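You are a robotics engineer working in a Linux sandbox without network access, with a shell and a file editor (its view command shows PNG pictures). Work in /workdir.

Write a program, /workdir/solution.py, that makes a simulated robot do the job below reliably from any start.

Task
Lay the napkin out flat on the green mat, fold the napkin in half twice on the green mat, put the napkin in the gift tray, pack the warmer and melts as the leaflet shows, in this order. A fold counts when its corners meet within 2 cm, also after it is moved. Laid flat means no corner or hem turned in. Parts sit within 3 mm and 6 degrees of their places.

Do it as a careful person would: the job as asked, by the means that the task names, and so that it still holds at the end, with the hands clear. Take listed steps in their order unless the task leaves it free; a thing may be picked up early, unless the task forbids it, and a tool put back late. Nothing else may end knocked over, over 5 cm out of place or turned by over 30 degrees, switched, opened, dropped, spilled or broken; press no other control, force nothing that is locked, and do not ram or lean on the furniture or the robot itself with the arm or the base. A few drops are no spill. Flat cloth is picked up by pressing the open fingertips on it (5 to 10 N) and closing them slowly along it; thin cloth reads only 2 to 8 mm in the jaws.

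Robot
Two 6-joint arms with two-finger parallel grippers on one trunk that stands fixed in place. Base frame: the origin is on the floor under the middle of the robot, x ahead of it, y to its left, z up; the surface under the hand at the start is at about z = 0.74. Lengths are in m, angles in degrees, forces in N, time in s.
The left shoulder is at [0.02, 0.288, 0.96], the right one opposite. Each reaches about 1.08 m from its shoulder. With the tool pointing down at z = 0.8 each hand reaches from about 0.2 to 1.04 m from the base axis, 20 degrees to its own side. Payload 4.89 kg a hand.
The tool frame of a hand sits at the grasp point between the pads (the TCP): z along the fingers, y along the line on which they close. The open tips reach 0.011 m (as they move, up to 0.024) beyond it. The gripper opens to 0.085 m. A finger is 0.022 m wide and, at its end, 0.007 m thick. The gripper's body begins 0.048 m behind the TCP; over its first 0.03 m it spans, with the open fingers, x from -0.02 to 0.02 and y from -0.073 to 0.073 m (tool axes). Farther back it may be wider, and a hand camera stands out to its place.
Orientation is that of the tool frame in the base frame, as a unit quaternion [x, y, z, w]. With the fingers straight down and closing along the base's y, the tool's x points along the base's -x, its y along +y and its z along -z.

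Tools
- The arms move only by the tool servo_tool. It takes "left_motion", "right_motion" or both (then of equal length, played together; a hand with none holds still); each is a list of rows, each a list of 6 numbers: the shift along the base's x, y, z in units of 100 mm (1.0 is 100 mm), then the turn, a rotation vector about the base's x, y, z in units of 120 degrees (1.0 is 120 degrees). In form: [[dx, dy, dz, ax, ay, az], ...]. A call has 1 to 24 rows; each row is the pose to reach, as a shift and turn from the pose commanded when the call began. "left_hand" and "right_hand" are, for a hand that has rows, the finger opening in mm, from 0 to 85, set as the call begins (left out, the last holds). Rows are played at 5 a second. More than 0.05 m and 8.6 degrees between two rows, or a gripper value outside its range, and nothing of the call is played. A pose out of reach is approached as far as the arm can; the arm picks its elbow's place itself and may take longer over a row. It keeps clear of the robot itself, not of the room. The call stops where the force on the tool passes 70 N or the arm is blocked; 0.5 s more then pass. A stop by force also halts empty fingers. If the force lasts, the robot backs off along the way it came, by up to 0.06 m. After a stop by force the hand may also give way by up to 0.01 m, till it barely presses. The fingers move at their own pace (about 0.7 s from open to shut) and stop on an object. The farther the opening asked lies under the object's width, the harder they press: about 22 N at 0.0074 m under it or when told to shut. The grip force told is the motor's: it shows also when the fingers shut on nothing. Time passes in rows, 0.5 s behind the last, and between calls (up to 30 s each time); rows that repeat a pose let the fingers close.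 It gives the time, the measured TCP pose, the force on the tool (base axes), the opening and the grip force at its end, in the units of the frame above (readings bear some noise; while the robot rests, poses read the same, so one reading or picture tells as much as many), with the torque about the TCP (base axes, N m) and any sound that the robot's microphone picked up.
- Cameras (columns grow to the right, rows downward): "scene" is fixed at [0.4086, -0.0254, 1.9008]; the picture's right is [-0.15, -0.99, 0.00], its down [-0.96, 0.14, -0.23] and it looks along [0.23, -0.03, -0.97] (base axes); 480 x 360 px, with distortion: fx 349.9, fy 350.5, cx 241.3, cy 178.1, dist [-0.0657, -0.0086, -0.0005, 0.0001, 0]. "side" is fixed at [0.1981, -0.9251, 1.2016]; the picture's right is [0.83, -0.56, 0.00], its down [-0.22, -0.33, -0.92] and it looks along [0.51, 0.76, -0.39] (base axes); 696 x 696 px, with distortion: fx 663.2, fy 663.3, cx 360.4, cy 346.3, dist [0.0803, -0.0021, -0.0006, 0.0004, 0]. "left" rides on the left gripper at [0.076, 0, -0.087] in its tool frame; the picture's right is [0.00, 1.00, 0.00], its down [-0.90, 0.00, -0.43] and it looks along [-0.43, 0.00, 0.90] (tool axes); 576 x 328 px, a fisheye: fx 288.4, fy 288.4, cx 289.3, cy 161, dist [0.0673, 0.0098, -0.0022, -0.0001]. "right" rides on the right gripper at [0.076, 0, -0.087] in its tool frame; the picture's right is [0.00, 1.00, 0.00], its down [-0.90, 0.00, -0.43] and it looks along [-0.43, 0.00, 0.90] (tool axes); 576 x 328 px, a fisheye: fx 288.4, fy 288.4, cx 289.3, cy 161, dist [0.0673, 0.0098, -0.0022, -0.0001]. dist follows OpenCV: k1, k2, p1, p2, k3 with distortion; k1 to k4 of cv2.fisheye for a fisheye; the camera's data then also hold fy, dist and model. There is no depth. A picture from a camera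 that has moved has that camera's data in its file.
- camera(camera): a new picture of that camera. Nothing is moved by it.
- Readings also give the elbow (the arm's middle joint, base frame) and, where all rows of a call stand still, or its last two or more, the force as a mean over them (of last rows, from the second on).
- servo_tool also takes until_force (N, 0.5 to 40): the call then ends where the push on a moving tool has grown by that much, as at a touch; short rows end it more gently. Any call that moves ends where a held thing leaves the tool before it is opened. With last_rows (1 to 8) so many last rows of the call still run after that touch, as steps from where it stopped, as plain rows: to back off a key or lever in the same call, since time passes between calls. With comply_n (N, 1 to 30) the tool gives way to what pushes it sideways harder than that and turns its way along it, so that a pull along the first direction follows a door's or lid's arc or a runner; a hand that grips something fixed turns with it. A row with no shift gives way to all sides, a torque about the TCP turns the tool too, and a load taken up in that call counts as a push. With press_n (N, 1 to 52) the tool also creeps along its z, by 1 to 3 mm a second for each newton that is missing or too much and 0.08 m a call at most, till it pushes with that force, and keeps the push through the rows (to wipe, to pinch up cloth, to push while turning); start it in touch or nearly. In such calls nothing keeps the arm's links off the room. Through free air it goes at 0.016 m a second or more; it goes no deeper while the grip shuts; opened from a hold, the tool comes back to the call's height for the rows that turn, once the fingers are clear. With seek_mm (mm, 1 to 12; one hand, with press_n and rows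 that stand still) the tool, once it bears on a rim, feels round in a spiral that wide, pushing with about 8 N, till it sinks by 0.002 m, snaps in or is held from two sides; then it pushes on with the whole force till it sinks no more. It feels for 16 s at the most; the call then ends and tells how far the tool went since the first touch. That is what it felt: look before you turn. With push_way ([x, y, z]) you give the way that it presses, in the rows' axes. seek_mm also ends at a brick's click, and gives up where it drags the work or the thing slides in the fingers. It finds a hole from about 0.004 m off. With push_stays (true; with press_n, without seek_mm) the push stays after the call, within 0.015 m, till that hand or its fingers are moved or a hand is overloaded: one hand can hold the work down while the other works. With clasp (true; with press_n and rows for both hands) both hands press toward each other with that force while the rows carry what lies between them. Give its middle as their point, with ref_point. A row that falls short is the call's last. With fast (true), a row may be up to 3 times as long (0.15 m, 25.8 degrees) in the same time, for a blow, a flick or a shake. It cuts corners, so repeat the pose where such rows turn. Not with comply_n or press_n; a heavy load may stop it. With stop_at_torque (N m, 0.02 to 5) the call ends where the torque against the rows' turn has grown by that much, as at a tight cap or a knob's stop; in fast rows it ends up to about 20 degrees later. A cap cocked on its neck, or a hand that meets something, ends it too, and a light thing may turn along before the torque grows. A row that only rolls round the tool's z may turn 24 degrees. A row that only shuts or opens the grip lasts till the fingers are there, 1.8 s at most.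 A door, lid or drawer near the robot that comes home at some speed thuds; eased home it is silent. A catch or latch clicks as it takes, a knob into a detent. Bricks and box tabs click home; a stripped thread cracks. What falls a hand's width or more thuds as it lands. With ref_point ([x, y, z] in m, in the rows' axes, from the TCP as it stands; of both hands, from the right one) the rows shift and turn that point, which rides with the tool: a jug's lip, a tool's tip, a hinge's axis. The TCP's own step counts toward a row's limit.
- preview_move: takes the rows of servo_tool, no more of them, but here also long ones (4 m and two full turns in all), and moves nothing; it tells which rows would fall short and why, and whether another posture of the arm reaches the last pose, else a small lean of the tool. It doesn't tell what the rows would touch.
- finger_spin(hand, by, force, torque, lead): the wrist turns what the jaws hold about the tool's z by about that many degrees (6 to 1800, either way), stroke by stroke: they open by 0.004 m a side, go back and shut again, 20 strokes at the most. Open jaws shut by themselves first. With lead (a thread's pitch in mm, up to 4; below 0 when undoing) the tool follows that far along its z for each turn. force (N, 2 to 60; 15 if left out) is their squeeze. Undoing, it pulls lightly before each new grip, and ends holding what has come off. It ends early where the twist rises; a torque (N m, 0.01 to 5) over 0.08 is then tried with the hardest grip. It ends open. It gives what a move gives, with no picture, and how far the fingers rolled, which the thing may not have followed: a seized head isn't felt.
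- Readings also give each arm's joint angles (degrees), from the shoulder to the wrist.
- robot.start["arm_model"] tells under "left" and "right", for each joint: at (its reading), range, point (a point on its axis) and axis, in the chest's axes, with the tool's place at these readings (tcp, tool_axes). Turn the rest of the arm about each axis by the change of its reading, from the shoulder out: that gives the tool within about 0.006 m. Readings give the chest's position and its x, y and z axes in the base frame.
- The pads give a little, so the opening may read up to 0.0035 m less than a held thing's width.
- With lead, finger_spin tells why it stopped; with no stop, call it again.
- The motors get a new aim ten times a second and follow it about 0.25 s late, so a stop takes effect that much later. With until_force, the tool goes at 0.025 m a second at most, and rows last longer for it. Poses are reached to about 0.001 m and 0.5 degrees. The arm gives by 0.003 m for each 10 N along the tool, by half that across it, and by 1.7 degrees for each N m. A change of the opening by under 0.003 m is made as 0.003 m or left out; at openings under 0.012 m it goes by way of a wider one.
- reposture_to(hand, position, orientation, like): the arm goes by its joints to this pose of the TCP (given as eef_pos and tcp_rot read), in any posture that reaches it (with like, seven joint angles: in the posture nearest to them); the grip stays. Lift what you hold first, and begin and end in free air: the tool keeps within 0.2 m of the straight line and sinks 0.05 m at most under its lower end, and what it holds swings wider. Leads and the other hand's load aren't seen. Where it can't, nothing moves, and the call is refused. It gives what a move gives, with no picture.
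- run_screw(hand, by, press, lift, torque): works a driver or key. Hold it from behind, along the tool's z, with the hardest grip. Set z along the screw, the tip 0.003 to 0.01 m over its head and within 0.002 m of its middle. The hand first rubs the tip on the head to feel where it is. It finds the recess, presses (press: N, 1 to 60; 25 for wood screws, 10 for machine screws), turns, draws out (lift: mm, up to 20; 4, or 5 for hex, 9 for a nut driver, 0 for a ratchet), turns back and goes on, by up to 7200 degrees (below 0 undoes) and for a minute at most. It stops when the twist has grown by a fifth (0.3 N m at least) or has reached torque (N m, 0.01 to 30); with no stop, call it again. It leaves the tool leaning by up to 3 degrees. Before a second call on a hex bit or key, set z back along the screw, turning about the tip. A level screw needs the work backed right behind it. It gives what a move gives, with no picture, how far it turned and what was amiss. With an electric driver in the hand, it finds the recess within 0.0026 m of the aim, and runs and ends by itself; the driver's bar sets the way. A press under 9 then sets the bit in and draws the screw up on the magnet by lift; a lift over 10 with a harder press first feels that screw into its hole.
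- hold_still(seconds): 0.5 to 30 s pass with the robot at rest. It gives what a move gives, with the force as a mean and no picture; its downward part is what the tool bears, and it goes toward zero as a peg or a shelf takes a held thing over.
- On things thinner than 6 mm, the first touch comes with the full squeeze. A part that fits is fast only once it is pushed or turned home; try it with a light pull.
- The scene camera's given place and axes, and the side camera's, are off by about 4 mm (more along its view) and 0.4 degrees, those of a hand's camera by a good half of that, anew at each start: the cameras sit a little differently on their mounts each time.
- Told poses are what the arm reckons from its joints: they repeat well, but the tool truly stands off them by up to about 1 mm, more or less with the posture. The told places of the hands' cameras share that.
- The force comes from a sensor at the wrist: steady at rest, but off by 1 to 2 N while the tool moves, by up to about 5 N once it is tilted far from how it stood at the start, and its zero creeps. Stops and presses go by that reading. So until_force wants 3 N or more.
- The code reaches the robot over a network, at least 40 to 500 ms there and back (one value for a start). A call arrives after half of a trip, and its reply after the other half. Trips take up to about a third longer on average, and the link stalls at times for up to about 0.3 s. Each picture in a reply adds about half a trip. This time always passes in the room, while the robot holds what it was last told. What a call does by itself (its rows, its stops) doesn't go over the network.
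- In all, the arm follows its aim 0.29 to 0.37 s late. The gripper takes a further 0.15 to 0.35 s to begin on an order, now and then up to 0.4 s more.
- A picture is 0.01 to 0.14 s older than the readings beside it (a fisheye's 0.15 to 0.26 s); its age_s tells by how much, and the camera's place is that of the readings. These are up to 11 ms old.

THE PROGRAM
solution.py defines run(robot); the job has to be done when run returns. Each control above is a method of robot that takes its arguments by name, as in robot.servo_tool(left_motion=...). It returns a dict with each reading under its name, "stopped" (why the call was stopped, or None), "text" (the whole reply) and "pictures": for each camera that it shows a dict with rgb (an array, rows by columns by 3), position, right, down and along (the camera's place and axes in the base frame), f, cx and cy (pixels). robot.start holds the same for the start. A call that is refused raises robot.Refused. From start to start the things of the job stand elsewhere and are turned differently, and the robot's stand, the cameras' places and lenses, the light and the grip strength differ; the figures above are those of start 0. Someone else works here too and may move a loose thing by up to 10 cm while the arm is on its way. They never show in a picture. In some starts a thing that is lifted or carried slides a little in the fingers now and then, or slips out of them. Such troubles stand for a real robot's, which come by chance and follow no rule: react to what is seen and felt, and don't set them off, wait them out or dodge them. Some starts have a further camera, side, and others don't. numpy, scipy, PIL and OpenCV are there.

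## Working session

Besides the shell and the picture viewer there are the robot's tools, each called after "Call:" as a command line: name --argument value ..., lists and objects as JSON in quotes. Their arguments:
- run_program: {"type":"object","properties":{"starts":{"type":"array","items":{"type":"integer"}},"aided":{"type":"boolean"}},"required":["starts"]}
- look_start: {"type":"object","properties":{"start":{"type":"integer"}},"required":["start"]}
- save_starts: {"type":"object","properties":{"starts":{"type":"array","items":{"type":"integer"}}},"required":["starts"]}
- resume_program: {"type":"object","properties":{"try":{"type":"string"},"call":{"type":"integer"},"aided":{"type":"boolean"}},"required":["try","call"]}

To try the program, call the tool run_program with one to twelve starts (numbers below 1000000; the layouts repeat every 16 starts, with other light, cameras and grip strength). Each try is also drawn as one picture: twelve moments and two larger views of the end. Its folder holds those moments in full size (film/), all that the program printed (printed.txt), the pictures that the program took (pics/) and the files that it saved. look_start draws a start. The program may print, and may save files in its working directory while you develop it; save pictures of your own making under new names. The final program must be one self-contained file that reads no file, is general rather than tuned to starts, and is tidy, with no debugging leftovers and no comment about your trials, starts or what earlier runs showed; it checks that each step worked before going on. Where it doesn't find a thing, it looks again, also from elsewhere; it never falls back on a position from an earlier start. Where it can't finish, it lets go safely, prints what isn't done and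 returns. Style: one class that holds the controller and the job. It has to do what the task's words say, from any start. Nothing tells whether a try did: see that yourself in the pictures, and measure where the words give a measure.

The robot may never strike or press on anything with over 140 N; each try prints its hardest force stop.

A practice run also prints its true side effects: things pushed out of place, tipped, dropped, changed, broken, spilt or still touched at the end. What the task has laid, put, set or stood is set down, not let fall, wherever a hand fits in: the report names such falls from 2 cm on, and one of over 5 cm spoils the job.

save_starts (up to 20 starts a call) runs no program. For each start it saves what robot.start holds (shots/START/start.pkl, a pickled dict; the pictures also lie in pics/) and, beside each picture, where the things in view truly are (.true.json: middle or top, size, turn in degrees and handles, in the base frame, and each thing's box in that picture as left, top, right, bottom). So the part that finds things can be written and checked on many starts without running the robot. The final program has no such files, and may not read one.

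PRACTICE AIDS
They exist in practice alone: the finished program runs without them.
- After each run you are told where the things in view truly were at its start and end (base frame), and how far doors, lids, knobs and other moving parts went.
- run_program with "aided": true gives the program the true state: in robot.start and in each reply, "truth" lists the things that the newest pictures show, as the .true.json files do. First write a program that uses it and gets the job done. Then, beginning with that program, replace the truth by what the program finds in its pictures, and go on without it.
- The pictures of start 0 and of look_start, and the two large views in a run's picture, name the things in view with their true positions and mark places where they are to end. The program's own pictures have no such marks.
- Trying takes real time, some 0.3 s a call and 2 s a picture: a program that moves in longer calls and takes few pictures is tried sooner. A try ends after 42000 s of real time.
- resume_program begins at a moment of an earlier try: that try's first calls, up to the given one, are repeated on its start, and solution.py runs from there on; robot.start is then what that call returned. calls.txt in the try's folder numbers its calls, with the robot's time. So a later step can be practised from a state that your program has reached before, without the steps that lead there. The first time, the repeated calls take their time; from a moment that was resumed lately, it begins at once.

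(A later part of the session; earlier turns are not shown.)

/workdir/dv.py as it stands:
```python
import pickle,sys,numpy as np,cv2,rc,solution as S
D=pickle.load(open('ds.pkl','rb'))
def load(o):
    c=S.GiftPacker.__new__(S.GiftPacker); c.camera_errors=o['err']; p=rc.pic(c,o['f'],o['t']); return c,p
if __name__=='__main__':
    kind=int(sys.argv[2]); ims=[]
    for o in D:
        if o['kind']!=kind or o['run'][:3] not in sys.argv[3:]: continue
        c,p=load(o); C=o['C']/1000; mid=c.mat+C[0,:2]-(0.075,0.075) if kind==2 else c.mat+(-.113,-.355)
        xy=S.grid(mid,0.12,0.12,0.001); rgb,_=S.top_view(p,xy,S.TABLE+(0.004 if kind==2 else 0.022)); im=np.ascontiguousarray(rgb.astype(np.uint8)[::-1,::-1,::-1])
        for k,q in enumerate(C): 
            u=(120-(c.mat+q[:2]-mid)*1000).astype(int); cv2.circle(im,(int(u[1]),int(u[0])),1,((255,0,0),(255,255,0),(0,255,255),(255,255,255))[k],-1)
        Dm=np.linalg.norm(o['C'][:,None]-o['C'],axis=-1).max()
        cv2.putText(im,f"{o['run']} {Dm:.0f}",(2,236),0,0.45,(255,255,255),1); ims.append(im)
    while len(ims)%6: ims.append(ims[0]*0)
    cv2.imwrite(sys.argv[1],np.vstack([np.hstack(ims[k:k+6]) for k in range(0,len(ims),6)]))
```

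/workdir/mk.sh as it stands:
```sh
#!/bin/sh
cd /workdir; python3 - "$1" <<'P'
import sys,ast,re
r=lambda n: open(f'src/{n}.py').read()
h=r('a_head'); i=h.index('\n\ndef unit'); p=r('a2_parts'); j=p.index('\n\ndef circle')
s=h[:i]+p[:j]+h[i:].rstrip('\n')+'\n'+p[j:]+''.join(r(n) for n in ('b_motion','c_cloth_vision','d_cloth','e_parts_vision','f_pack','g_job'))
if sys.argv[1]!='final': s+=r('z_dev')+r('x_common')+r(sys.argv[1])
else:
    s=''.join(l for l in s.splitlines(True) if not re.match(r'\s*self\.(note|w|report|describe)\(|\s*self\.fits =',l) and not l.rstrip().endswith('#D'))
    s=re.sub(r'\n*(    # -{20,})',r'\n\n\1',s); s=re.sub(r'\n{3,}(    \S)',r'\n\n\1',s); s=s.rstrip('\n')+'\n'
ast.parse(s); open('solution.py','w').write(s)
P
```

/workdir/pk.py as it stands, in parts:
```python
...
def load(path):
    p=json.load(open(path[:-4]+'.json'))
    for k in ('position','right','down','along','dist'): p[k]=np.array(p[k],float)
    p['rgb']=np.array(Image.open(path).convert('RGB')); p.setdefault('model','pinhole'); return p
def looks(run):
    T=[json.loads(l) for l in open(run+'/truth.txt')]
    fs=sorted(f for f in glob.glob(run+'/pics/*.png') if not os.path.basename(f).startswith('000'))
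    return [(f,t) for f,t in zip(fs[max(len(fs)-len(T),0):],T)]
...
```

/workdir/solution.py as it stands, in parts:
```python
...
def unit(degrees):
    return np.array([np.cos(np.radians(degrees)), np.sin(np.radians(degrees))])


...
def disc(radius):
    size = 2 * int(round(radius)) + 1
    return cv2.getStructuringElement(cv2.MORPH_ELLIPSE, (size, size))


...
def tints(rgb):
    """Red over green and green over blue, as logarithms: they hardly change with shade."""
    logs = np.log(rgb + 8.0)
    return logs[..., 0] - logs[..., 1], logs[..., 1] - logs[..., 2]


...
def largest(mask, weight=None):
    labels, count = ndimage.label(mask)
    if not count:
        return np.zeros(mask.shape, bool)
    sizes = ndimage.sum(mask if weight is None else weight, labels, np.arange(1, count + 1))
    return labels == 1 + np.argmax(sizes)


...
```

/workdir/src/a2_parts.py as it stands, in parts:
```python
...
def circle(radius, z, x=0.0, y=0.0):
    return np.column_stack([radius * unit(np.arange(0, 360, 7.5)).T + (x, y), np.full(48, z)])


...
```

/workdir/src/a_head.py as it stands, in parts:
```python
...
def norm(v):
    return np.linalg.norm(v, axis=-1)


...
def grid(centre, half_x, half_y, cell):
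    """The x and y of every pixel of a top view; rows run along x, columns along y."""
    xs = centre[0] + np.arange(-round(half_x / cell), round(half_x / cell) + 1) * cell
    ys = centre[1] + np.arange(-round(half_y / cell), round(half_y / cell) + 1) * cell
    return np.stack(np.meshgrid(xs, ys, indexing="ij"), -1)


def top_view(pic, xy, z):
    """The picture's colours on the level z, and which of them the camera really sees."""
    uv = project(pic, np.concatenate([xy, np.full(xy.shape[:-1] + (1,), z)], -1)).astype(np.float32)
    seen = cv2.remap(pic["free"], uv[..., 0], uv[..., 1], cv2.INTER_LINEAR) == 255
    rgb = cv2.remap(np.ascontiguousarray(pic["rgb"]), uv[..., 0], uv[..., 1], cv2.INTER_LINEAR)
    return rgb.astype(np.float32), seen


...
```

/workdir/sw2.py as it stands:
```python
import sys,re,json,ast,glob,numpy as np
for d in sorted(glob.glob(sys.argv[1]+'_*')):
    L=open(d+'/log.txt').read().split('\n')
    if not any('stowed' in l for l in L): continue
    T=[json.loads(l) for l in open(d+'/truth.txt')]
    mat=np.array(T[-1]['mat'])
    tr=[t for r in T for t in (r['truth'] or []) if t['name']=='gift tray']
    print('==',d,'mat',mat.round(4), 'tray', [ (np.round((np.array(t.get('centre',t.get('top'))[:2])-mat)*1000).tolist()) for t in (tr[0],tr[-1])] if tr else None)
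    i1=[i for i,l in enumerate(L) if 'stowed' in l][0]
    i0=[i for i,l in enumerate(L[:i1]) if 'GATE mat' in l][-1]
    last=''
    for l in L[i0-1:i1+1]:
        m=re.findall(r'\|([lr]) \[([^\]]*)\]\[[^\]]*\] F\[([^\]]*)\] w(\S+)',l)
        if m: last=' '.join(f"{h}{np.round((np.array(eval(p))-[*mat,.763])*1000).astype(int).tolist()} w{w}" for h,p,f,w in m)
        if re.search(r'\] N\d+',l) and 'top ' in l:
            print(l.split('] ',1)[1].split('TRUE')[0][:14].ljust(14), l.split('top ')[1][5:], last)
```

```bash
cd /workdir && ./mk.sh run34 && cat rc.py pk.py | head -60; python3 ds.py 053; cat > tv.py <<'E'
import pickle,sys,numpy as np,cv2,rc,solution as S
from dv import D,load
ims=[]
for o in D:
    if o['kind']!=3: continue
    c,p=load(o); C=o['C']/1000; mid=c.mat+(-.150,-.318)
    xy=S.grid(mid,0.075,0.075,0.0005); rgb,_=S.top_view(p,xy,S.TABLE+0.022); im=np.ascontiguousarray(rgb.astype(np.uint8)[::-1,::-1,::-1])
    for k,q in enumerate(C):
        P=np.array([*(c.mat+q[:2]),S.TABLE+q[2]]); r=P-p['position']; P=p['position']+r*(S.TABLE+0.022-p['position'][2])/r[2]
        u=(150-(P[:2]-mid)*2000).astype(int); cv2.circle(im,(int(u[1]),int(u[0])),2,((255,0,0),(255,255,0),(0,255,255),(255,255,255))[k],-1)
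    Dm=np.linalg.norm(o['C'][:,None]-o['C'],axis=-1).max()
    cv2.putText(im,f"{o['run']} N{o['n']} {Dm:.0f}",(2,14),0,0.5,(255,255,255),1); ims.append(im)
while len(ims)%5: ims.append(ims[0]*0)
cv2.imwrite(sys.argv[1],np.vstack([np.hstack(ims[k:k+5]) for k in range(0,len(ims),5)]))
E
python3 tv.py v/tv.png
```

```text
import re,glob,ast,json,numpy as np,pk,solution as S
# raised corners: survey tips against hover tips
def ctl(d):
    c=S.GiftPacker.__new__(S.GiftPacker); c.camera_errors={}
    for l in open(d+'/log.txt'):
        m=re.search(r'calib (\w+) (\[.*\])',l)
        if m and m.group(1) not in c.camera_errors: c.camera_errors[m.group(1)]=np.array(ast.literal_eval(m.group(2)))[6:]/1000
    return c
def pic(c,f,t):
    p=pk.load(f); h=t['cam']; c.mat=np.array(t['mat']); c.pose=lambda k: np.array(t[k][0]); c.width=lambda k: t[k][1]
    return c.unmasked(h,p)
if __name__=='__main__':
  rows=[]
  for d in sorted(glob.glob('runs/03[47]_*')):
    c=ctl(d); L=pk.looks(d); last=None; sv=None
    for l in open(d+'/log.txt'):
        m=re.search(r'look (\w+) (\d+)',l)
        if m: last=int(m.group(2))
        if ' SEEN 0' in l: sv=last
        m=re.search(r' tips (\[\[.*?\]\]).*TRUE.*(\[\[.*\]\])',l)
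        if m:
            p=pic(c,*L[sv-1]); cl=c.see_cloth(p); K=c.corners(cl); K=K[2:]+K[:2]
            H=np.array(ast.literal_eval(m.group(1))); T=np.array(ast.literal_eval(m.group(2)))
            for k,h in zip(K,H):
                s=(k['tip']-c.mat)*1000; t=T[np.argmin(S.norm(T[:,:2]-h))]
                rows.append((t[2],d[-2:],np.round(s-t[:2]).astype(int).tolist(),(h-t[:2]).tolist(),round(float(S.norm(s-h))),round(k['flaw'],1)))
  for r in sorted(rows,key=lambda r:-r[4])[:22]: print(r)
  print(np.percentile([r[4] for r in rows],[50,75,90]))
import numpy as np, cv2, json, glob, os
from PIL import Image
def load(path):
    p=json.load(open(path[:-4]+'.json'))
    for k in ('position','right','down','along','dist'): p[k]=np.array(p[k],float)
    p['rgb']=np.array(Image.open(path).convert('RGB')); p.setdefault('model','pinhole'); return p
def looks(run):
    T=[json.loads(l) for l in open(run+'/truth.txt')]
    fs=sorted(f for f in glob.glob(run+'/pics/*.png') if not os.path.basename(f).startswith('000'))
    return [(f,t) for f,t in zip(fs[max(len(fs)-len(T),0):],T)]
def things(t): return {x['name']+('_top' if 'top' in x else ''):x for x in (t['truth'] or [])}
[19 18 17 15]
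```

View /workdir/v/tv.png

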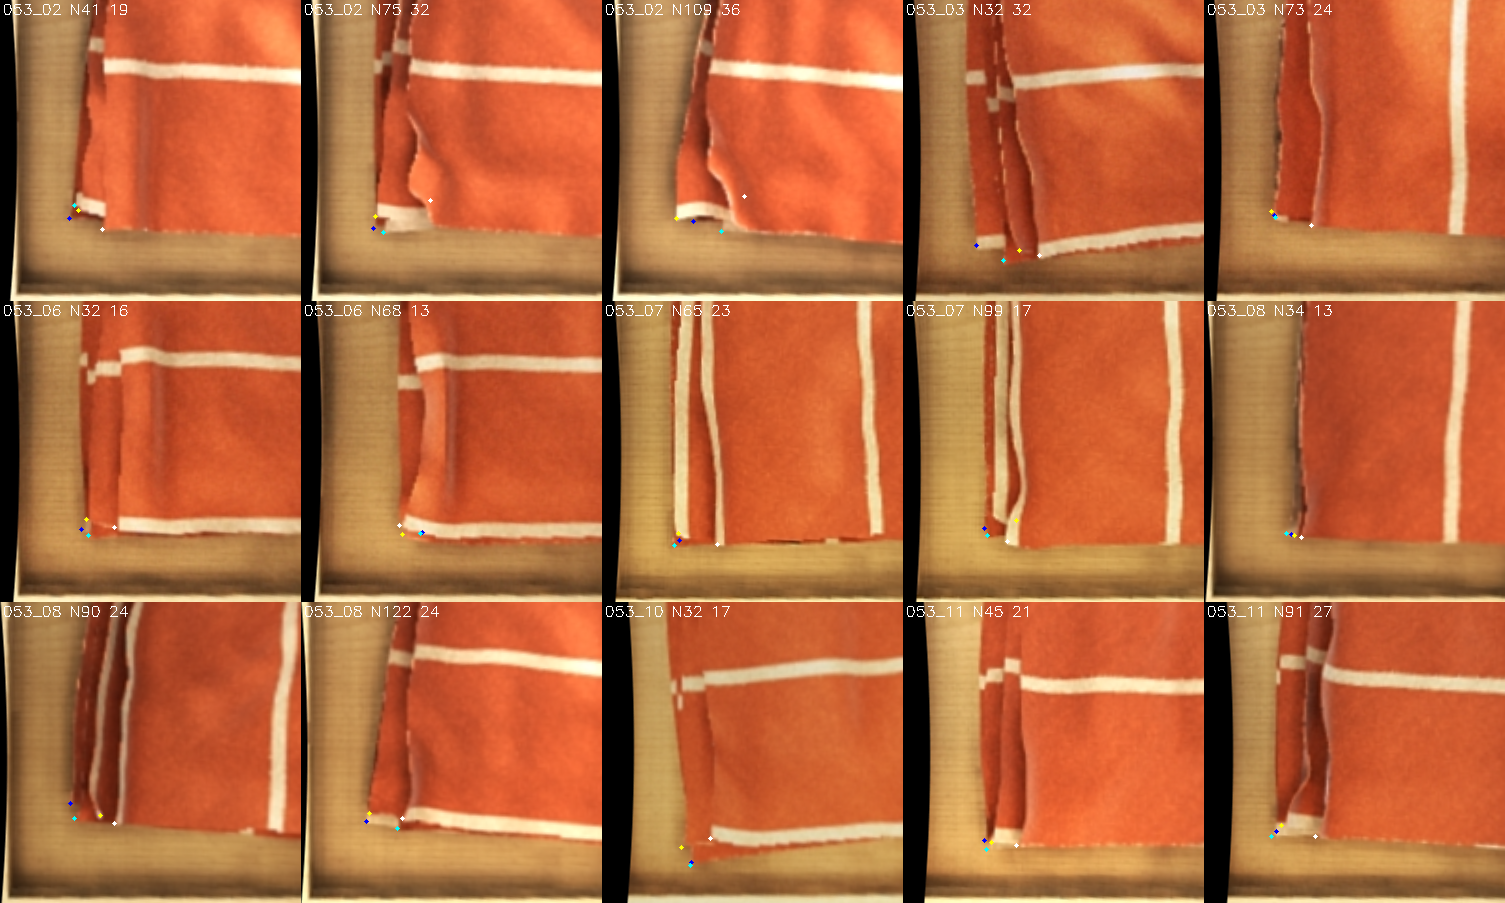

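```bash
cd /workdir && cat > sw3.py <<'E'
import sys,re,json,ast,glob,numpy as np
np.set_printoptions(linewidth=200)
for d in sorted(glob.glob(sys.argv[1]+'_*')):
    order=None; on=False; last=''; ws=''
    for l in open(d+'/log.txt'):
        m=re.match(r'\[\d+s c([\d.]+)\] N(\d+) (.*?) ?(area [\d.]+)? ?TRUE open (\S+) top (\S+) (\[\[.*\]\])',l)
        if not m: continue
        t=m.group(3); C=np.array(ast.literal_eval(m.group(7)),float)
        if t.startswith('SEEN 0'):
            i=np.argsort(C[:,0]); n=i[:2][np.argsort(C[i[:2],1])]; fa=i[2:][np.argsort(C[i[2:],1])]; order=[fa[0],fa[1],n[1],n[0]]
        if order is None: continue
        C=C[order]
        if t.startswith('SEEN 2'): on=True; row=f"{d[-3:]} N{m.group(2):3}"; k=0
        if on and t.split()[0] in('SEEN','swept','swung','over','landed','unpleated','stowed'):
            k=0 if t.split()[0] in('SEEN','swept') else 1
            row+=f" |{t[:4]} "+','.join('%d'%(C[j,k]-C[0,k]) for j in (1,2,3))+(' '+'/'.join('%.1f'%(1000*float(x)) for x in t.split()[1:3]) if t.startswith('swept') else '')
            if t.startswith('stowed'): on=False; print(row,'z',(C[:,2]-18).astype(int),'x',(C[1:,0]-C[0,0]).astype(int))
E
python3 sw3.py runs/053; python3 sw2.py runs/053 | head -24
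```

```text
102 N31  |SEEN -3,0,1 |swep -4,-1,-1 10.8/5.6 |swun -4,-2,-14 |over -3,-1,-11 |land -3,-5,-17 |unpl -2,-4,-16 |stow -2,-4,-16 z [ 5  4  6 11] x [ 6  4 -5]
102 N65  |SEEN -1,11,-10 |swep -1,10,-11 9.6/6.4 |swun -1,5,-23 |over -1,3,-22 |land -5,-2,-29 |unpl -5,-1,-29 |stow -5,-1,-29 z [4 5 4 4] x [-2  6 14]
102 N99  |SEEN -7,18,-14 |swep -7,18,-14 10.4/8.4 |swun -10,15,-20 |over -11,14,-17 |land -14,10,-24 |unpl -14,9,-25 |stow -14,9,-25 z [4 3 8 6] x [-5  2 13]
103 N22  |SEEN -2,-3,-12 |swep -2,-3,-15 3.5/3.2 |swun -7,-13,-26 |over -10,-5,-15 |land -14,-20,-32 |unpl -13,-20,-30 |stow -13,-20,-30 z [ 1  5 18 13] x [-7  0 -3]
103 N63  |SEEN 5,10,7 |swep 7,12,8 9.1/3.2 |swun 6,10,-10 |over 6,11,-3 |land -1,1,-18 |unpl -1,1,-18 |stow -1,1,-18 z [ 2 12 13 17] x [ 0  3 -3]
106 N22  |SEEN -2,-1,-2 |swep -2,0,-3 8.0/3.7 |swun -2,-1,-14 |over -2,1,-12 |land -3,-3,-16 |unpl -3,-2,-16 |stow -3,-2,-16 z [4 5 6 7] x [-3  5  1]
106 N58  |SEEN 0,9,14 |swep 0,9,12 9.2/6.9 |swun -1,10,13 |over 0,13,18 |land 0,10,13 |unpl 1,10,12 |stow 1,10,12 z [3 4 1 6] x [ 0 -1  4]
107 N55  |SEEN 9,7,0 |swep 9,6,-5 8.0/6.0 |swun 8,4,-12 |over 10,8,-2 |land 3,1,-19 |unpl 3,1,-18 |stow 3,1,-18 z [ 1  4  4 14] x [-2  4  0]
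107 N89  |SEEN 7,-4,6 |swep 6,-4,5 9.6/3.2 |swun 6,-4,2 |over 3,-10,-1 |land -1,-16,-11 |unpl -1,-16,-11 |stow -1,-16,-11 z [ 1  5  3 12] x [-3  4 -5]
108 N24  |SEEN 6,9,6 |swep 6,10,6 10.5/3.3 |swun 5,3,1 |over 7,8,6 |land 2,-1,-4 |unpl 3,-1,-4 |stow 3,-1,-4 z [ 2  5 13 14] x [1 1 0]
108 N80  |SEEN 1,-7,-5 |swep 1,-7,-13 8.4/6.3 |swun 0,-11,-19 |over 1,-2,-10 |land -2,-16,-21 |unpl -2,-14,-21 |stow -2,-14,-21 z [11  7 20 18] x [-8 -5 -9]
108 N112 |SEEN -7,19,6 |swep -7,18,6 10.5/3.6 |swun -9,8,-8 |over -10,8,-3 |land -16,-1,-17 |unpl -15,-1,-17 |stow -15,-1,-17 z [ 1  7 13 17] x [-3  5  3]
110 N22  |SEEN 0,2,-5 |swep -1,1,-7 6.9/3.9 |swun -2,-1,-13 |over 1,6,-6 |land -1,3,-11 |unpl 1,5,-9 |stow 1,5,-9 z [1 7 8 7] x [ 0  9 13]
111 N35  |SEEN 19,19,17 |swep 20,20,15 6.5/4.3 |swun 17,15,2 |over 16,18,8 |land -2,-4,-17 |unpl -1,-3,-15 |stow -1,-3,-15 z [ 0  4 12 15] x [-4  1  0]
111 N81  |SEEN 18,21,7 |swep 19,21,4 7.9/4.0 |swun 14,9,-14 |over 16,18,7 |land 1,-6,-20 |unpl 2,-3,-19 |stow 2,-3,-19 z [ 1  5 19 20] x [-2  5  0]
== runs/053_start102 mat [0.748 0.3  ] tray [[-113.0, -357.0], [-66.0, -357.0]]
N30 stagger sh [[188, 12, 5], [189, 11, 5], [188, 16, 6], [185, 7, 3]] 
N31 SEEN 2 0.2 [[188, 12, 5], [189, 11, 5], [188, 16, 6], [185, 7, 3]] 
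N32 ends [[28. [[188, 12, 5], [189, 11, 5], [188, 16, 6], [185, 7, 3]] l[53, 10, 45] w0.07 r[41, -134, 47] w0.07
N33 swept 0.01  [[192, 7, 5], [192, 7, 6], [193, 11, 5], [189, 3, 3]] l[80, 8, 4] w0.0108 r[69, -135, 4] w0.0056
N34 swung 0.00  [[-178, -11, 5], [-187, -23, 9], [-181, -9, 5], [-174, -13, 3]] l[-182, -136, 9] w0.0084 r[-39, -136, 7] w0.0048
N35 tail 0.128  [[-178, -11, 5], [-187, -23, 9], [-181, -9, 5], [-174, -13, 3]] l[-182, -136, 9] w0.0084 r[-39, -136, 7] w0.0048
N36 over        [[-179, -188, 5], [-189, -198, 12], [-183, -187, 5], [-175, -190, 3]] l[-182, -297, 57] w0.0084 r[-40, -297, 56] w0.0048
N37 landed      [[-180, -280, 23], [-189, -292, 28], [-184, -275, 22], [-178, -278, 21]] l[-182, -404, 28] w0.0084 r[-39, -404, 27] w0.0048
N38 unpleated   [[-180, -282, 24], [-189, -294, 29], [-184, -278, 23], [-178, -280, 22]] l[-181, -421, 26] w0.0452 r[-40, -424, 26] w0.0448
N39 stagger sh  [[-180, -282, 24], [-189, -294, 29], [-184, -278, 23], [-178, -280, 22]] r[-182, -276, 136] w0.0848
N40 stagger sh  [[-180, -282, 24], [-189, -294, 29], [-184, -278, 23], [-178, -280, 22]] r[-174, -356, 117] w0.0848
N41 stowed 0.0  [[-180, -282, 24], [-189, -294, 29], [-184, -278, 23], [-178, -280, 22]] r[-153, -357, 186] w0.0848
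== runs/053_start103 mat [0.696 0.148] tray [[-111.0, -355.0], [-64.0, -355.0]]
N21 stagger sh  [[154, 44, 1], [152, 51, 1], [151, 44, 17], [142, 46, 17]] 
N22 SEEN 2 0.5  [[154, 44, 1], [152, 51, 1], [151, 44, 17], [142, 46, 17]] 
N23 ends [[-6.  [[154, 44, 1], [152, 51, 1], [151, 44, 17], [142, 46, 17]] l[18, 35, 45] w0.0701 r[6, -106, 45] w0.0704
N24 swept 0.00  [[155, 46, 1], [153, 52, 1], [152, 44, 17], [140, 48, 16]] l[46, 38, 3] w0.0035 r[36, -102, 2] w0.0032
N25 swung 0.00  [[-197, -21, 1], [-203, -28, 1], [-197, -34, 18], [-200, -47, 14]] l[-182, -136, 10] w0.0035 r[-40, -136, 9] w0.0032
N26 tail 0.120  [[-197, -21, 1], [-203, -28, 1], [-197, -34, 18], [-200, -47, 14]] l[-182, -136, 10] w0.0035 r[-40, -136, 9] w0.0032
N27 over        [[-201, -198, 1], [-206, -208, 5], [-199, -203, 17], [-201, -213, 23]] l[-181, -296, 57] w0.0035 r[-39, -296, 56] w0.0032
N28 landed      [[-198, -275, 19], [-205, -289, 22], [-197, -295, 36], [-200, -307, 32]] l[-181, -396, 27] w0.0035 r[-38, -396, 26] w0.0032
N29 unpleated   [[-198, -280, 19], [-205, -293, 23], [-198, -300, 36], [-201, -310, 31]] l[-181, -420, 26] w0.0515 r[-38, -420, 25] w0.052
N30 stagger sh  [[-198, -280, 19], [-205, -293, 23], [-198, -300, 36], [-201, -310, 31]] r[-182, -276, 137] w0.0851Exception ignored on flushing sys.stdout:
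BrokenPipeError: [Errno 32] Broken pipe
```

```bash
cd /workdir && cat > ds2.py <<'E'
# every stagger picture with true corners
import re,glob,sys,ast,pickle,numpy as np,pk,rc,solution as S
out=[]
for d in sorted(sum([glob.glob(f'runs/{r}_*') for r in sys.argv[1:]],[])):
    c=rc.ctl(d); L=pk.looks(d); last=None; order=None; k=0
    for l in open(d+'/log.txt'):
        m=re.search(r'look (\w+) (\d+)',l)
        if m: last=int(m.group(2)); cam=m.group(1)
        m=re.match(r'\[\d+s c([\d.]+)\] N(\d+) (.*?) ?(area [\d.]+)? ?TRUE open (\S+) top (\S+) (\[\[.*\]\])',l)
        if not m: continue
        t=m.group(3); C=np.array(ast.literal_eval(m.group(7)),float)
        if t.startswith('SEEN 0'):
            i=np.argsort(C[:,0]); n=i[:2][np.argsort(C[i[:2],1])]; fa=i[2:][np.argsort(C[i[2:],1])]; order=[fa[0],fa[1],n[1],n[0]]
        if t.startswith('unpleated'): k=0
        if t.startswith('stagger'):
            if cam=='right': k+=1
            f,tr=L[last-1]
            out.append(dict(run=d[5:8]+'_'+d[-2:],n=int(m.group(2)),kind=0 if cam=='left' else k,C=C[order],f=f,t=tr,err=dict(c.camera_errors),txt=t))
pickle.dump(out,open('ds2.pkl','wb')); print(np.bincount([o['kind'] for o in out]))
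E
python3 ds2.py 053; cat > tv.py <<'E'
import pickle,sys,numpy as np,cv2,rc,solution as S
from dv import load
D=pickle.load(open('ds2.pkl','rb')); ims=[]; kind=int(sys.argv[2])
for o in D:
    if o['kind']!=kind: continue
    c,p=load(o); C=o['C']/1000; mid=c.mat+((-.155,-.313) if kind else C[0,:2]-(.025,.03)); z=S.TABLE+(0.020 if kind else .002)
    xy=S.grid(mid,0.06,0.06,0.0004); rgb,_=S.top_view(p,xy,z); im=np.ascontiguousarray(rgb.astype(np.uint8)[::-1,::-1,::-1])
    for k,q in enumerate(C):
        P=np.array([*(c.mat+q[:2]),S.TABLE+q[2]]); r=P-p['position']; P=p['position']+r*(z-p['position'][2])/r[2]
        u=(150-(P[:2]-mid)*2500).astype(int); cv2.circle(im,(int(u[1]),int(u[0])),2,((255,0,0),(255,255,0),(0,255,255),(255,255,255))[k],-1)
    Dm=np.linalg.norm(o['C'][:,None]-o['C'],axis=-1).max()
    cv2.putText(im,f"{o['run']} N{o['n']} {Dm:.0f}",(2,14),0,0.5,(255,255,255),1); ims.append(im)
n=5 if kind else 6
while len(ims)%n: ims.append(ims[0]*0)
cv2.imwrite(sys.argv[1],np.vstack([np.hstack(ims[k:k+n]) for k in range(0,len(ims),n)]))
print(np.round((p['position']-[*(c.mat+C[0,:2]),z])*1000))
E
python3 tv.py v/tv1.png 1; python3 tv.py v/tv2.png 2;  python3 tv.py v/tv0.png 0; python3 tv.py v/tv3.png 3
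```

```text
[17 15 15 15]
[-18.  71. 223.]
[ 17.  -4. 202.]
[-12.  37. 269.]
[ 37.  -4. 273.]
```

View /workdir/v/tv2.png

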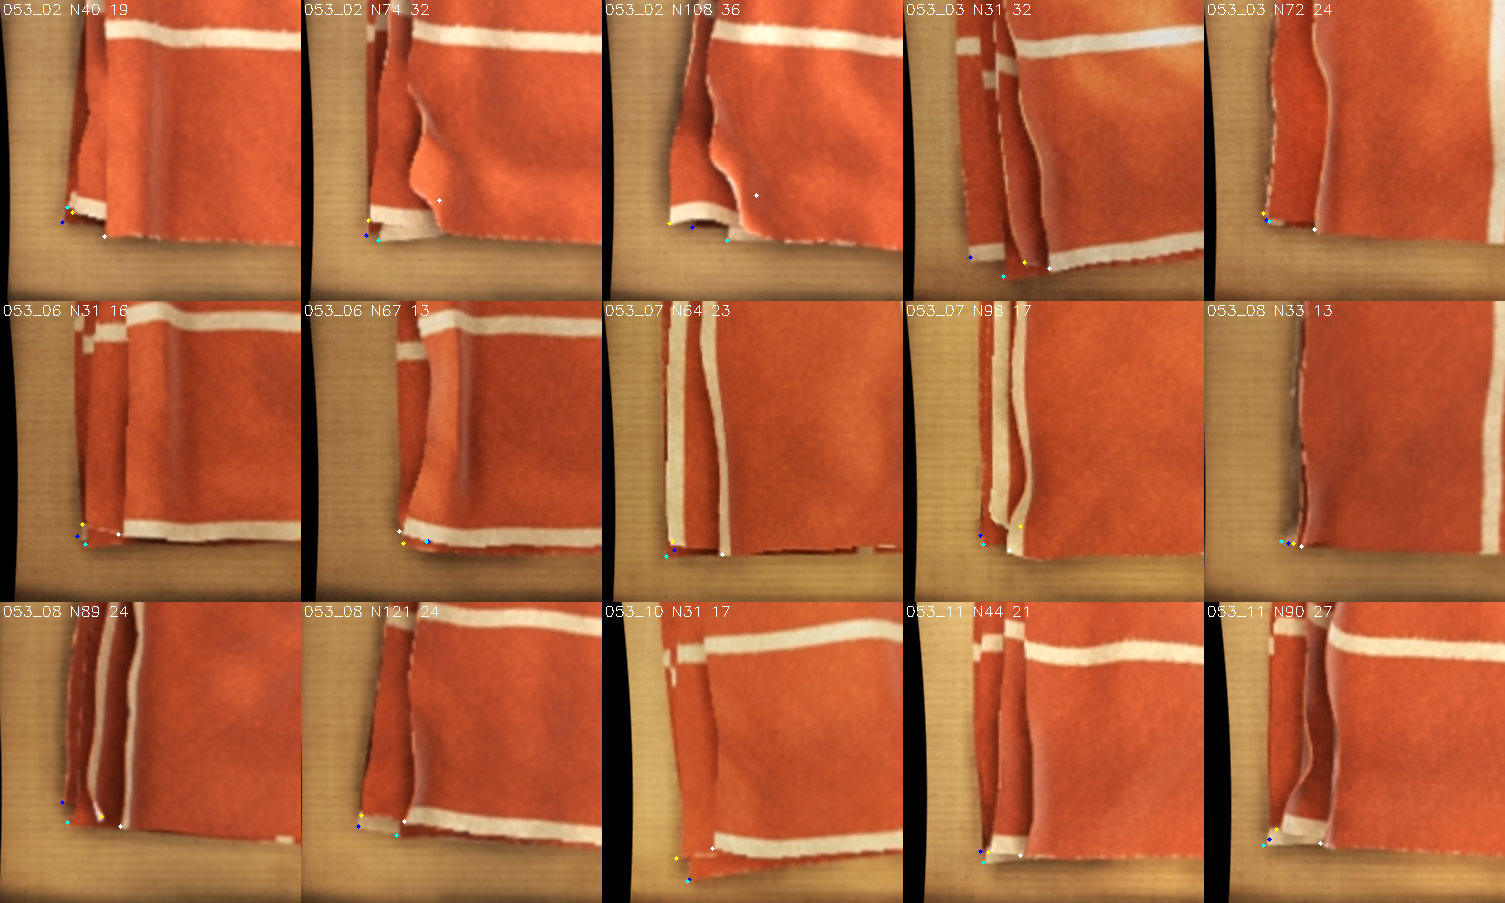

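View /workdir/v/tv0.png

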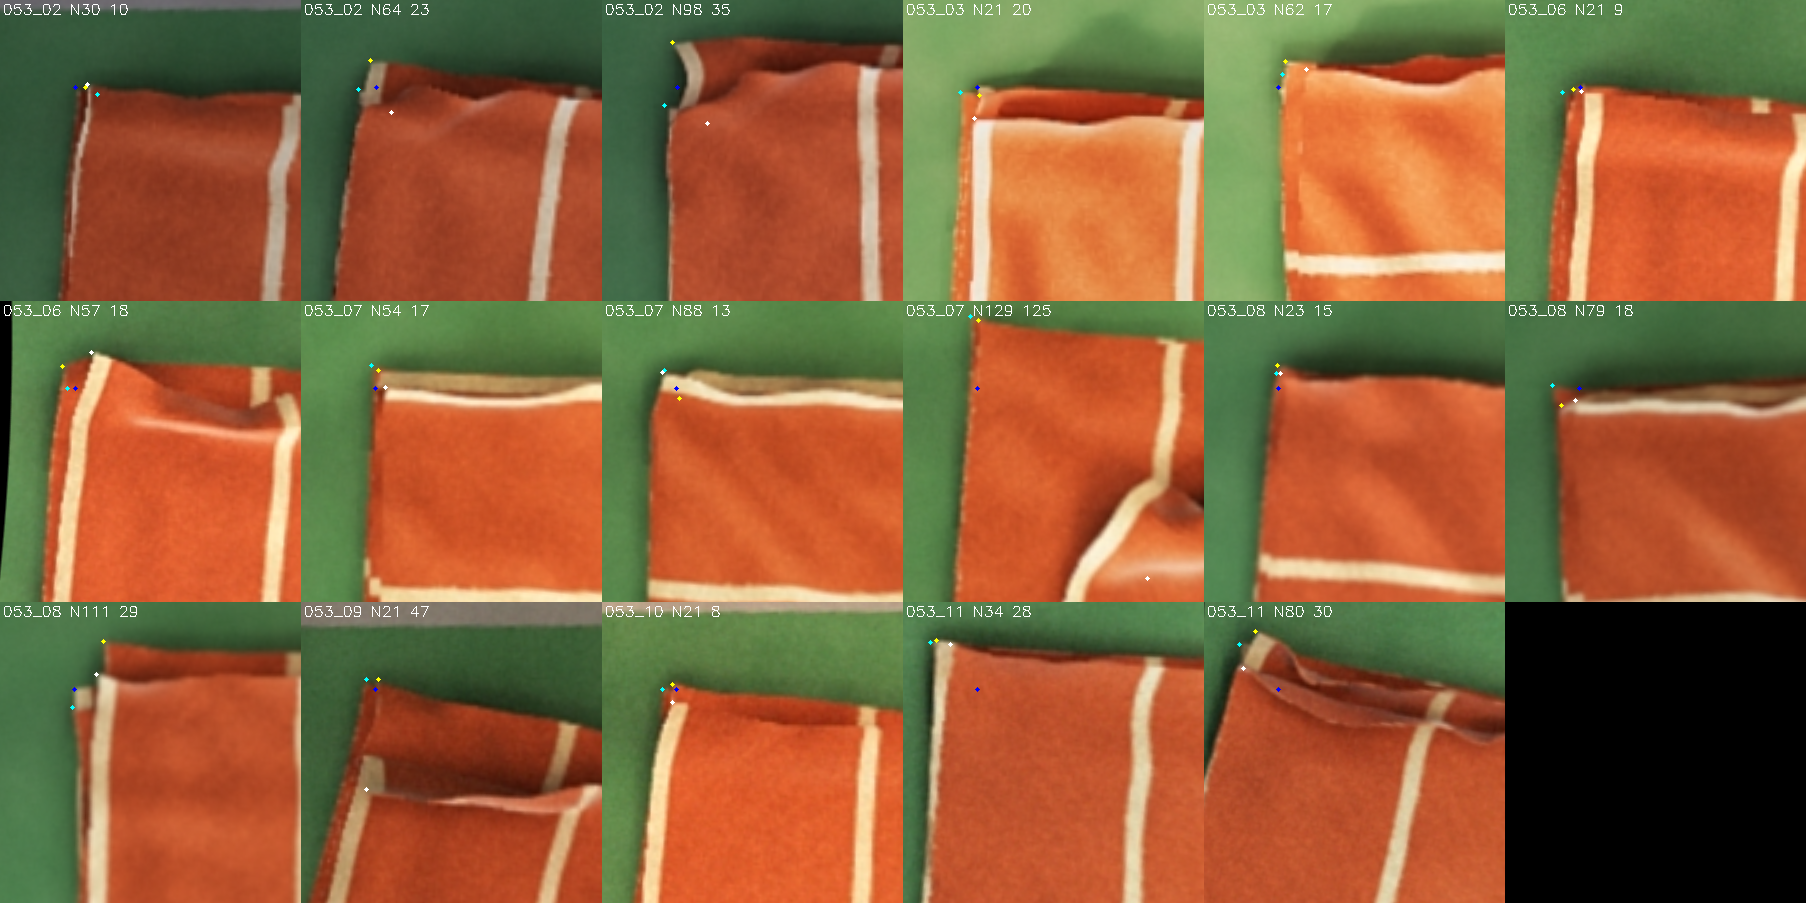

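```bash
cd /workdir && cat > ie5.py <<'E'
import pickle,sys,numpy as np,cv2,rc,solution as S
from solution import *
from dv import load
D=pickle.load(open('ds2.pkl','rb'))
def stagger(pic, centre, z, inward, dbg=None, THR=0.012):
    cell=0.0005
    ways=np.array([unit(inward-45),unit(inward+45)])
    xy = centre + grid((0,0), 0.14, 0.14, cell) @ ways
    rgb, seen = top_view(pic, xy, z)
    soft = cv2.GaussianBlur(rgb, (0, 0), 1.6)
    red, yellow = tints(soft)
    dyed = seen & (red > 0.5) & (red > 0.75 * yellow)
    dyed &= largest(cv2.morphologyEx(np.uint8(dyed), cv2.MORPH_CLOSE, disc(18)))
    stripes = (seen & (red > 0.0) & (red < 0.35) & (yellow < np.median(yellow[dyed]) - 0.21)
               & (soft[..., 0] > 0.8 * np.median(soft[..., 0][dyed])) & (cv2.dilate(np.uint8(dyed), disc(18)) > 0))
    mask = cv2.morphologyEx(cv2.morphologyEx(np.uint8(dyed | stripes), cv2.MORPH_CLOSE, disc(8)), cv2.MORPH_OPEN, disc(4))>0
    P=np.argwhere(mask); tip=P[np.argmin(P.sum(1))]
    near=P[norm(P-tip)<0.04/cell]; outer=near.min(0)
    light=np.log(rgb[...,0]+rgb[...,1]+10)
    inner=[]; H=[]
    for axis,(im,m,o) in enumerate(((light,mask,outer),(light.T,mask.T,outer[::-1]))):
        g=ndimage.gaussian_filter(im,(1.0,2.5),order=(1,0))
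        sharp=g-np.maximum(ndimage.gaussian_filter1d(g,5,axis=0),0)
        edge=(sharp>THR)&(sharp>2*ndimage.maximum_filter1d(-g,13,axis=0)*0.25)&m
        lab=ndimage.label(edge,np.ones((3,3)))[0]
        best=o[0]; keep=np.zeros_like(edge)
        lo=o[1] if axis==0 else inner[0]
        for k,(su,sv) in enumerate(ndimage.find_objects(lab),1):
            if sv.stop-sv.start<24: continue
            Q=np.argwhere(lab==k); Q=Q[(Q[:,1]>=lo)&(Q[:,1]<lo+50)&(Q[:,0]<o[0]+110)]
            if len(Q)<15: continue
            keep|=lab==k
            best=max(best,np.median(Q[Q[:,1]<Q[:,1].min()+10,0]))
        inner.append(best); H.append(keep if axis==0 else keep.T)
    if dbg is not None:
        im=rgb.astype(np.uint8).copy(); im[H[0]]=(0,0,255); im[H[1]]=(0,255,255); im[mask&~ndimage.binary_erosion(mask)]=(0,255,0)
        cv2.circle(im,(int(outer[1]),int(outer[0])),3,(255,255,255),-1); cv2.circle(im,(int(inner[1]),int(inner[0])),3,(255,0,255),-1)
        im=np.pad(im,((30,200),(30,200),(0,0))); dbg.append(np.ascontiguousarray(im[outer[0]:outer[0]+200,outer[1]:outer[1]+200,::-1]))
    return (np.array(inner)-outer)*cell
if __name__=='__main__':
  ims=[]
  for kind in map(int,sys.argv[2]):
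    for o in D:
        if o['kind']!=kind: continue
        c,p=load(o); C=o['C']/1000
        if kind: a=(c.mat+(-.113,-.355),S.BAY_FLOOR+.002,-45)
        else: a=(c.mat+C[0,:2]-(.08,.08),S.TABLE+.003,-135)
        d=stagger(p,*a,dbg=ims)*1000
        Dm=np.linalg.norm(o['C'][:,None]-o['C'],axis=-1).max(); D2=np.linalg.norm((o['C'][:,None]-o['C'])[...,:2],axis=-1).max()
        t=f"{o['run'][4:]} {Dm:.0f}/{D2:.0f} {norm(d):.0f}"; print(kind,t,d.round(),end=' | ')
        cv2.putText(ims[-1],t,(2,195),0,0.55,(255,255,255),2)
    print()
  while len(ims)%8: ims.append(ims[0]*0)
  cv2.imwrite(sys.argv[1],np.vstack([np.hstack(ims[k:k+8]) for k in range(0,len(ims),8)]))
E
python3 ie5.py v/ie5.png 02
```

```text
0 02 10/9 6 [0. 6.] | 0 02 23/22 9 [9. 0.] | 0 02 35/35 29 [29.  0.] | 0 03 20/12 13 [12.  4.] | 0 03 17/12 3 [3. 0.] | 0 06 9/7 10 [ 2. 10.] | 0 06 18/17 16 [ 0. 16.] | 0 07 17/10 8 [7. 5.] | 0 07 13/13 5 [2. 4.] | 0 07 125/125 4 [0. 4.] | 0 08 15/9 6 [3. 5.] | 0 08 18/11 7 [7. 2.] | 0 08 29/29 15 [12.  9.] | 0 09 47/41 42 [42.  4.] | 0 10 8/7 8 [0. 8.] | 0 11 28/27 2 [0. 2.] | 0 11 30/24 29 [28.  2.] | 
2 02 19/18 34 [34.  0.] | 2 02 32/32 28 [28.  2.] | 2 02 36/36 28 [28.  0.] | 2 03 32/30 35 [35.  5.] | 2 03 24/20 29 [29.  1.] | 2 06 16/16 19 [18.  5.] | 2 06 13/13 9 [3. 8.] | 2 07 23/21 22 [22.  2.] | 2 07 17/17 17 [11. 12.] | 2 08 13/7 16 [16.  1.] | 2 08 24/23 34 [34.  2.] | 2 08 24/17 19 [18.  5.] | 2 10 17/16 12 [ 0. 12.] | 2 11 21/15 21 [21.  1.] | 2 11 27/21 25 [24.  1.] | 
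```

View /workdir/v/ie5.png

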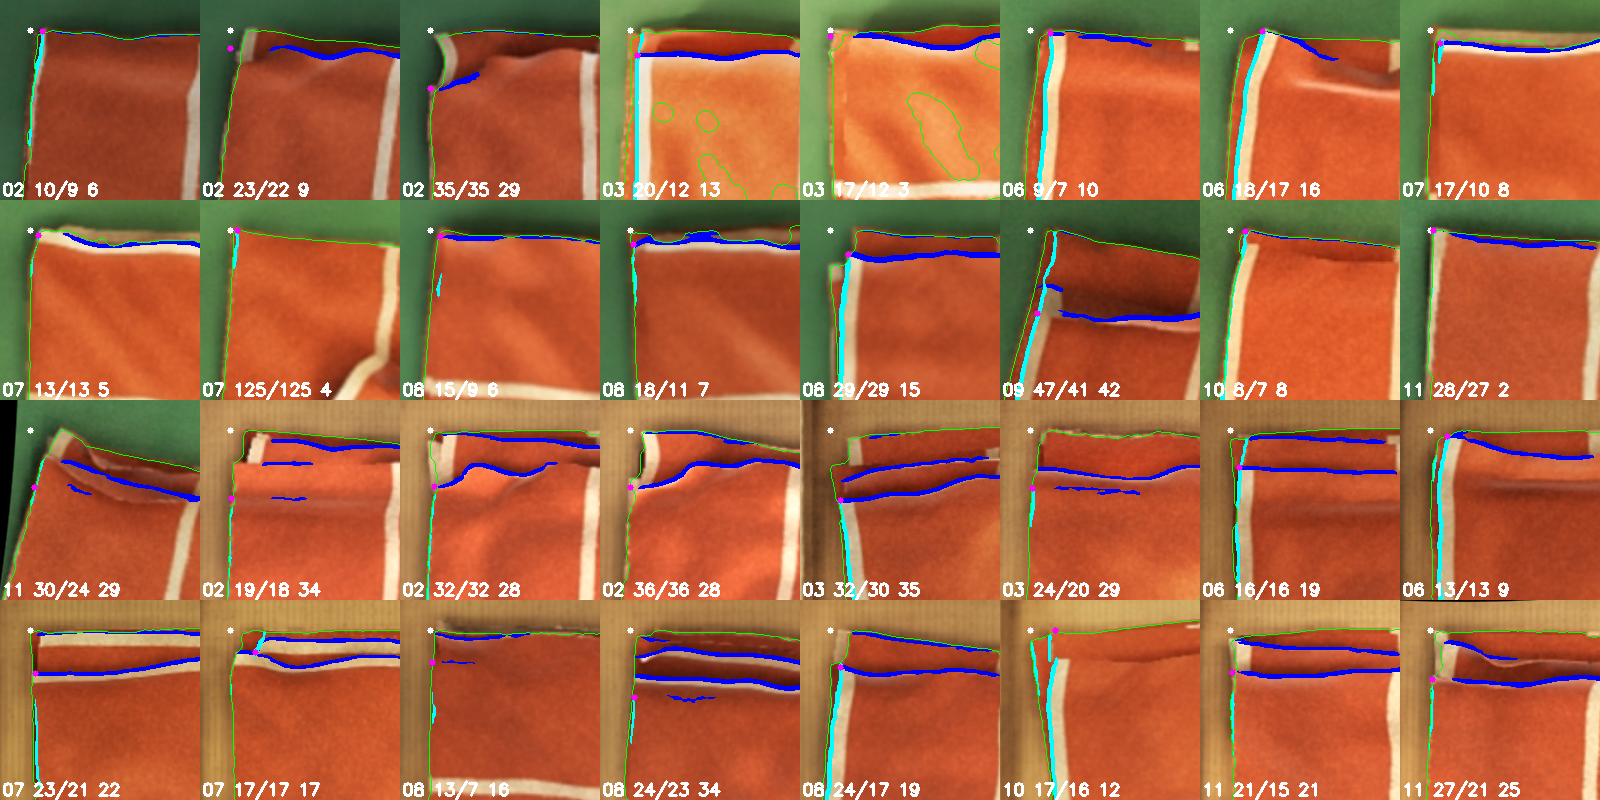

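```bash
cd /workdir && cat > ie5.py <<'E'
import pickle,sys,numpy as np,cv2,rc,solution as S
from solution import *
from dv import load
D=pickle.load(open('ds2.pkl','rb'))
def stagger(pic, centre, z, inward, dbg=None, THR=0.011):
    cell=0.0005
    ways=np.array([unit(inward-45),unit(inward+45)])
    xy = centre + grid((0,0), 0.14, 0.14, cell) @ ways
    rgb, seen = top_view(pic, xy, z)
    soft = cv2.GaussianBlur(rgb, (0, 0), 1.6)
    red, yellow = tints(soft)
    dyed = seen & (red > np.interp(soft[...,0],[235,252],[0.5,0.38])) & (red > 0.75 * yellow)
    dyed &= largest(cv2.morphologyEx(np.uint8(dyed), cv2.MORPH_CLOSE, disc(18)))
    stripes = (seen & (red > 0.0) & (red < 0.35) & (yellow < np.median(yellow[dyed]) - 0.21)
               & (soft[..., 0] > 0.8 * np.median(soft[..., 0][dyed])) & (cv2.dilate(np.uint8(dyed), disc(18)) > 0))
    mask = cv2.morphologyEx(cv2.morphologyEx(np.uint8(dyed | stripes), cv2.MORPH_CLOSE, disc(8)), cv2.MORPH_OPEN, disc(4))
    mask = cv2.fillConvexPoly(np.zeros_like(mask), cv2.convexHull(cv2.findNonZero(mask)), 1) > 0
    P=np.argwhere(mask); tip=P[np.argmin(P.sum(1))]
    near=P[norm(P-tip)<0.025/cell]; outer=near.min(0)
    light=np.log(rgb[...,0]+rgb[...,1]+10)
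    inner=[]; H=[]
    for axis,(im,m,o) in enumerate(((light,mask,outer),(light.T,mask.T,outer[::-1]))):
        g=ndimage.gaussian_filter(im,(1.0,2.5),order=(1,0))
        sharp=g-np.maximum(ndimage.gaussian_filter1d(g,5,axis=0),0)
        fall=ndimage.maximum_filter1d(-g,21,axis=0,origin=8)
        edge=(sharp>np.clip(0.9*fall,THR,0.035))&m
        lab=ndimage.label(edge,np.ones((3,3)))[0]
        best=o[0]; keep=np.zeros_like(edge)
        lo=o[1] if axis==0 else int(inner[0])
        for k,(su,sv) in enumerate(ndimage.find_objects(lab),1):
            if sv.stop-sv.start<24: continue
            Q=np.argwhere(lab==k); Q=Q[(Q[:,1]>=lo)&(Q[:,1]<lo+50)&(Q[:,0]<o[0]+110)]
            if len(Q)<15: continue
            keep|=lab==k
            best=max(best,np.median(Q[Q[:,1]<Q[:,1].min()+10,0]))
        inner.append(best); H.append(keep if axis==0 else keep.T)
    if dbg is not None:
        im=rgb.astype(np.uint8).copy(); im[H[0]]=(0,0,255); im[H[1]]=(0,255,255); im[mask&~ndimage.binary_erosion(mask)]=(0,255,0)
        cv2.circle(im,(int(outer[1]),int(outer[0])),3,(255,255,255),-1); cv2.circle(im,(int(inner[1]),int(inner[0])),3,(255,0,255),-1)
        im=np.pad(im,((30,200),(30,200),(0,0))); dbg.append(np.ascontiguousarray(im[outer[0]:outer[0]+200,outer[1]:outer[1]+200,::-1]))
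    return (np.array(inner)-outer)*cell
if __name__=='__main__':
  ims=[]
  for kind in map(int,sys.argv[2]):
    for o in D:
        if o['kind']!=kind: continue
        c,p=load(o); C=o['C']/1000
        if kind: a=(c.mat+(-.113,-.355),S.BAY_FLOOR+.002,-45)
        else: a=(c.mat+C[0,:2]-(.08,.08),S.TABLE+.003,-140)
        d=stagger(p,*a,dbg=ims)*1000
        Dm=np.linalg.norm(o['C'][:,None]-o['C'],axis=-1).max(); D2=np.linalg.norm((o['C'][:,None]-o['C'])[...,:2],axis=-1).max()
        t=f"{Dm:.0f}/{D2:.0f}:{norm(d):.0f}"; print(t.rjust(9),end=' ')
        cv2.putText(ims[-1],t,(2,195),0,0.55,(255,255,255),2)
    print()
  while len(ims)%8: ims.append(ims[0]*0)
  cv2.imwrite(sys.argv[1],np.vstack([np.hstack(ims[k:k+8]) for k in range(0,len(ims),8)]))
E
python3 ie5.py v/ie5.png 0123; python3 ie5.py v/ie5.png 12 >/dev/null
```

```text
   10/9:3   23/22:8  35/35:27  20/12:15   17/12:5     9/7:7  18/17:12   17/10:9   13/13:5 125/125:2    15/9:4   18/11:9  29/29:15  47/41:41     8/7:4   28/27:0  30/24:16 
 19/18:20  32/32:20  36/36:29  32/30:38  24/20:24  16/16:21  13/13:11  23/21:27  17/17:15    13/7:2  24/23:26  24/17:24  17/16:13  21/15:26  27/21:29 
 19/18:17  32/32:27  36/36:28  32/30:34  24/20:19  16/16:18   13/13:9  23/21:22  17/17:11    13/7:2  24/23:23  24/17:19  17/16:12  21/15:20  27/21:24 
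 19/18:18  32/32:18  36/36:28  32/30:34  24/20:20  16/16:19   13/13:9  23/21:22  17/17:10    13/7:2  24/23:22  24/17:19  17/16:12  21/15:20  27/21:24 
```

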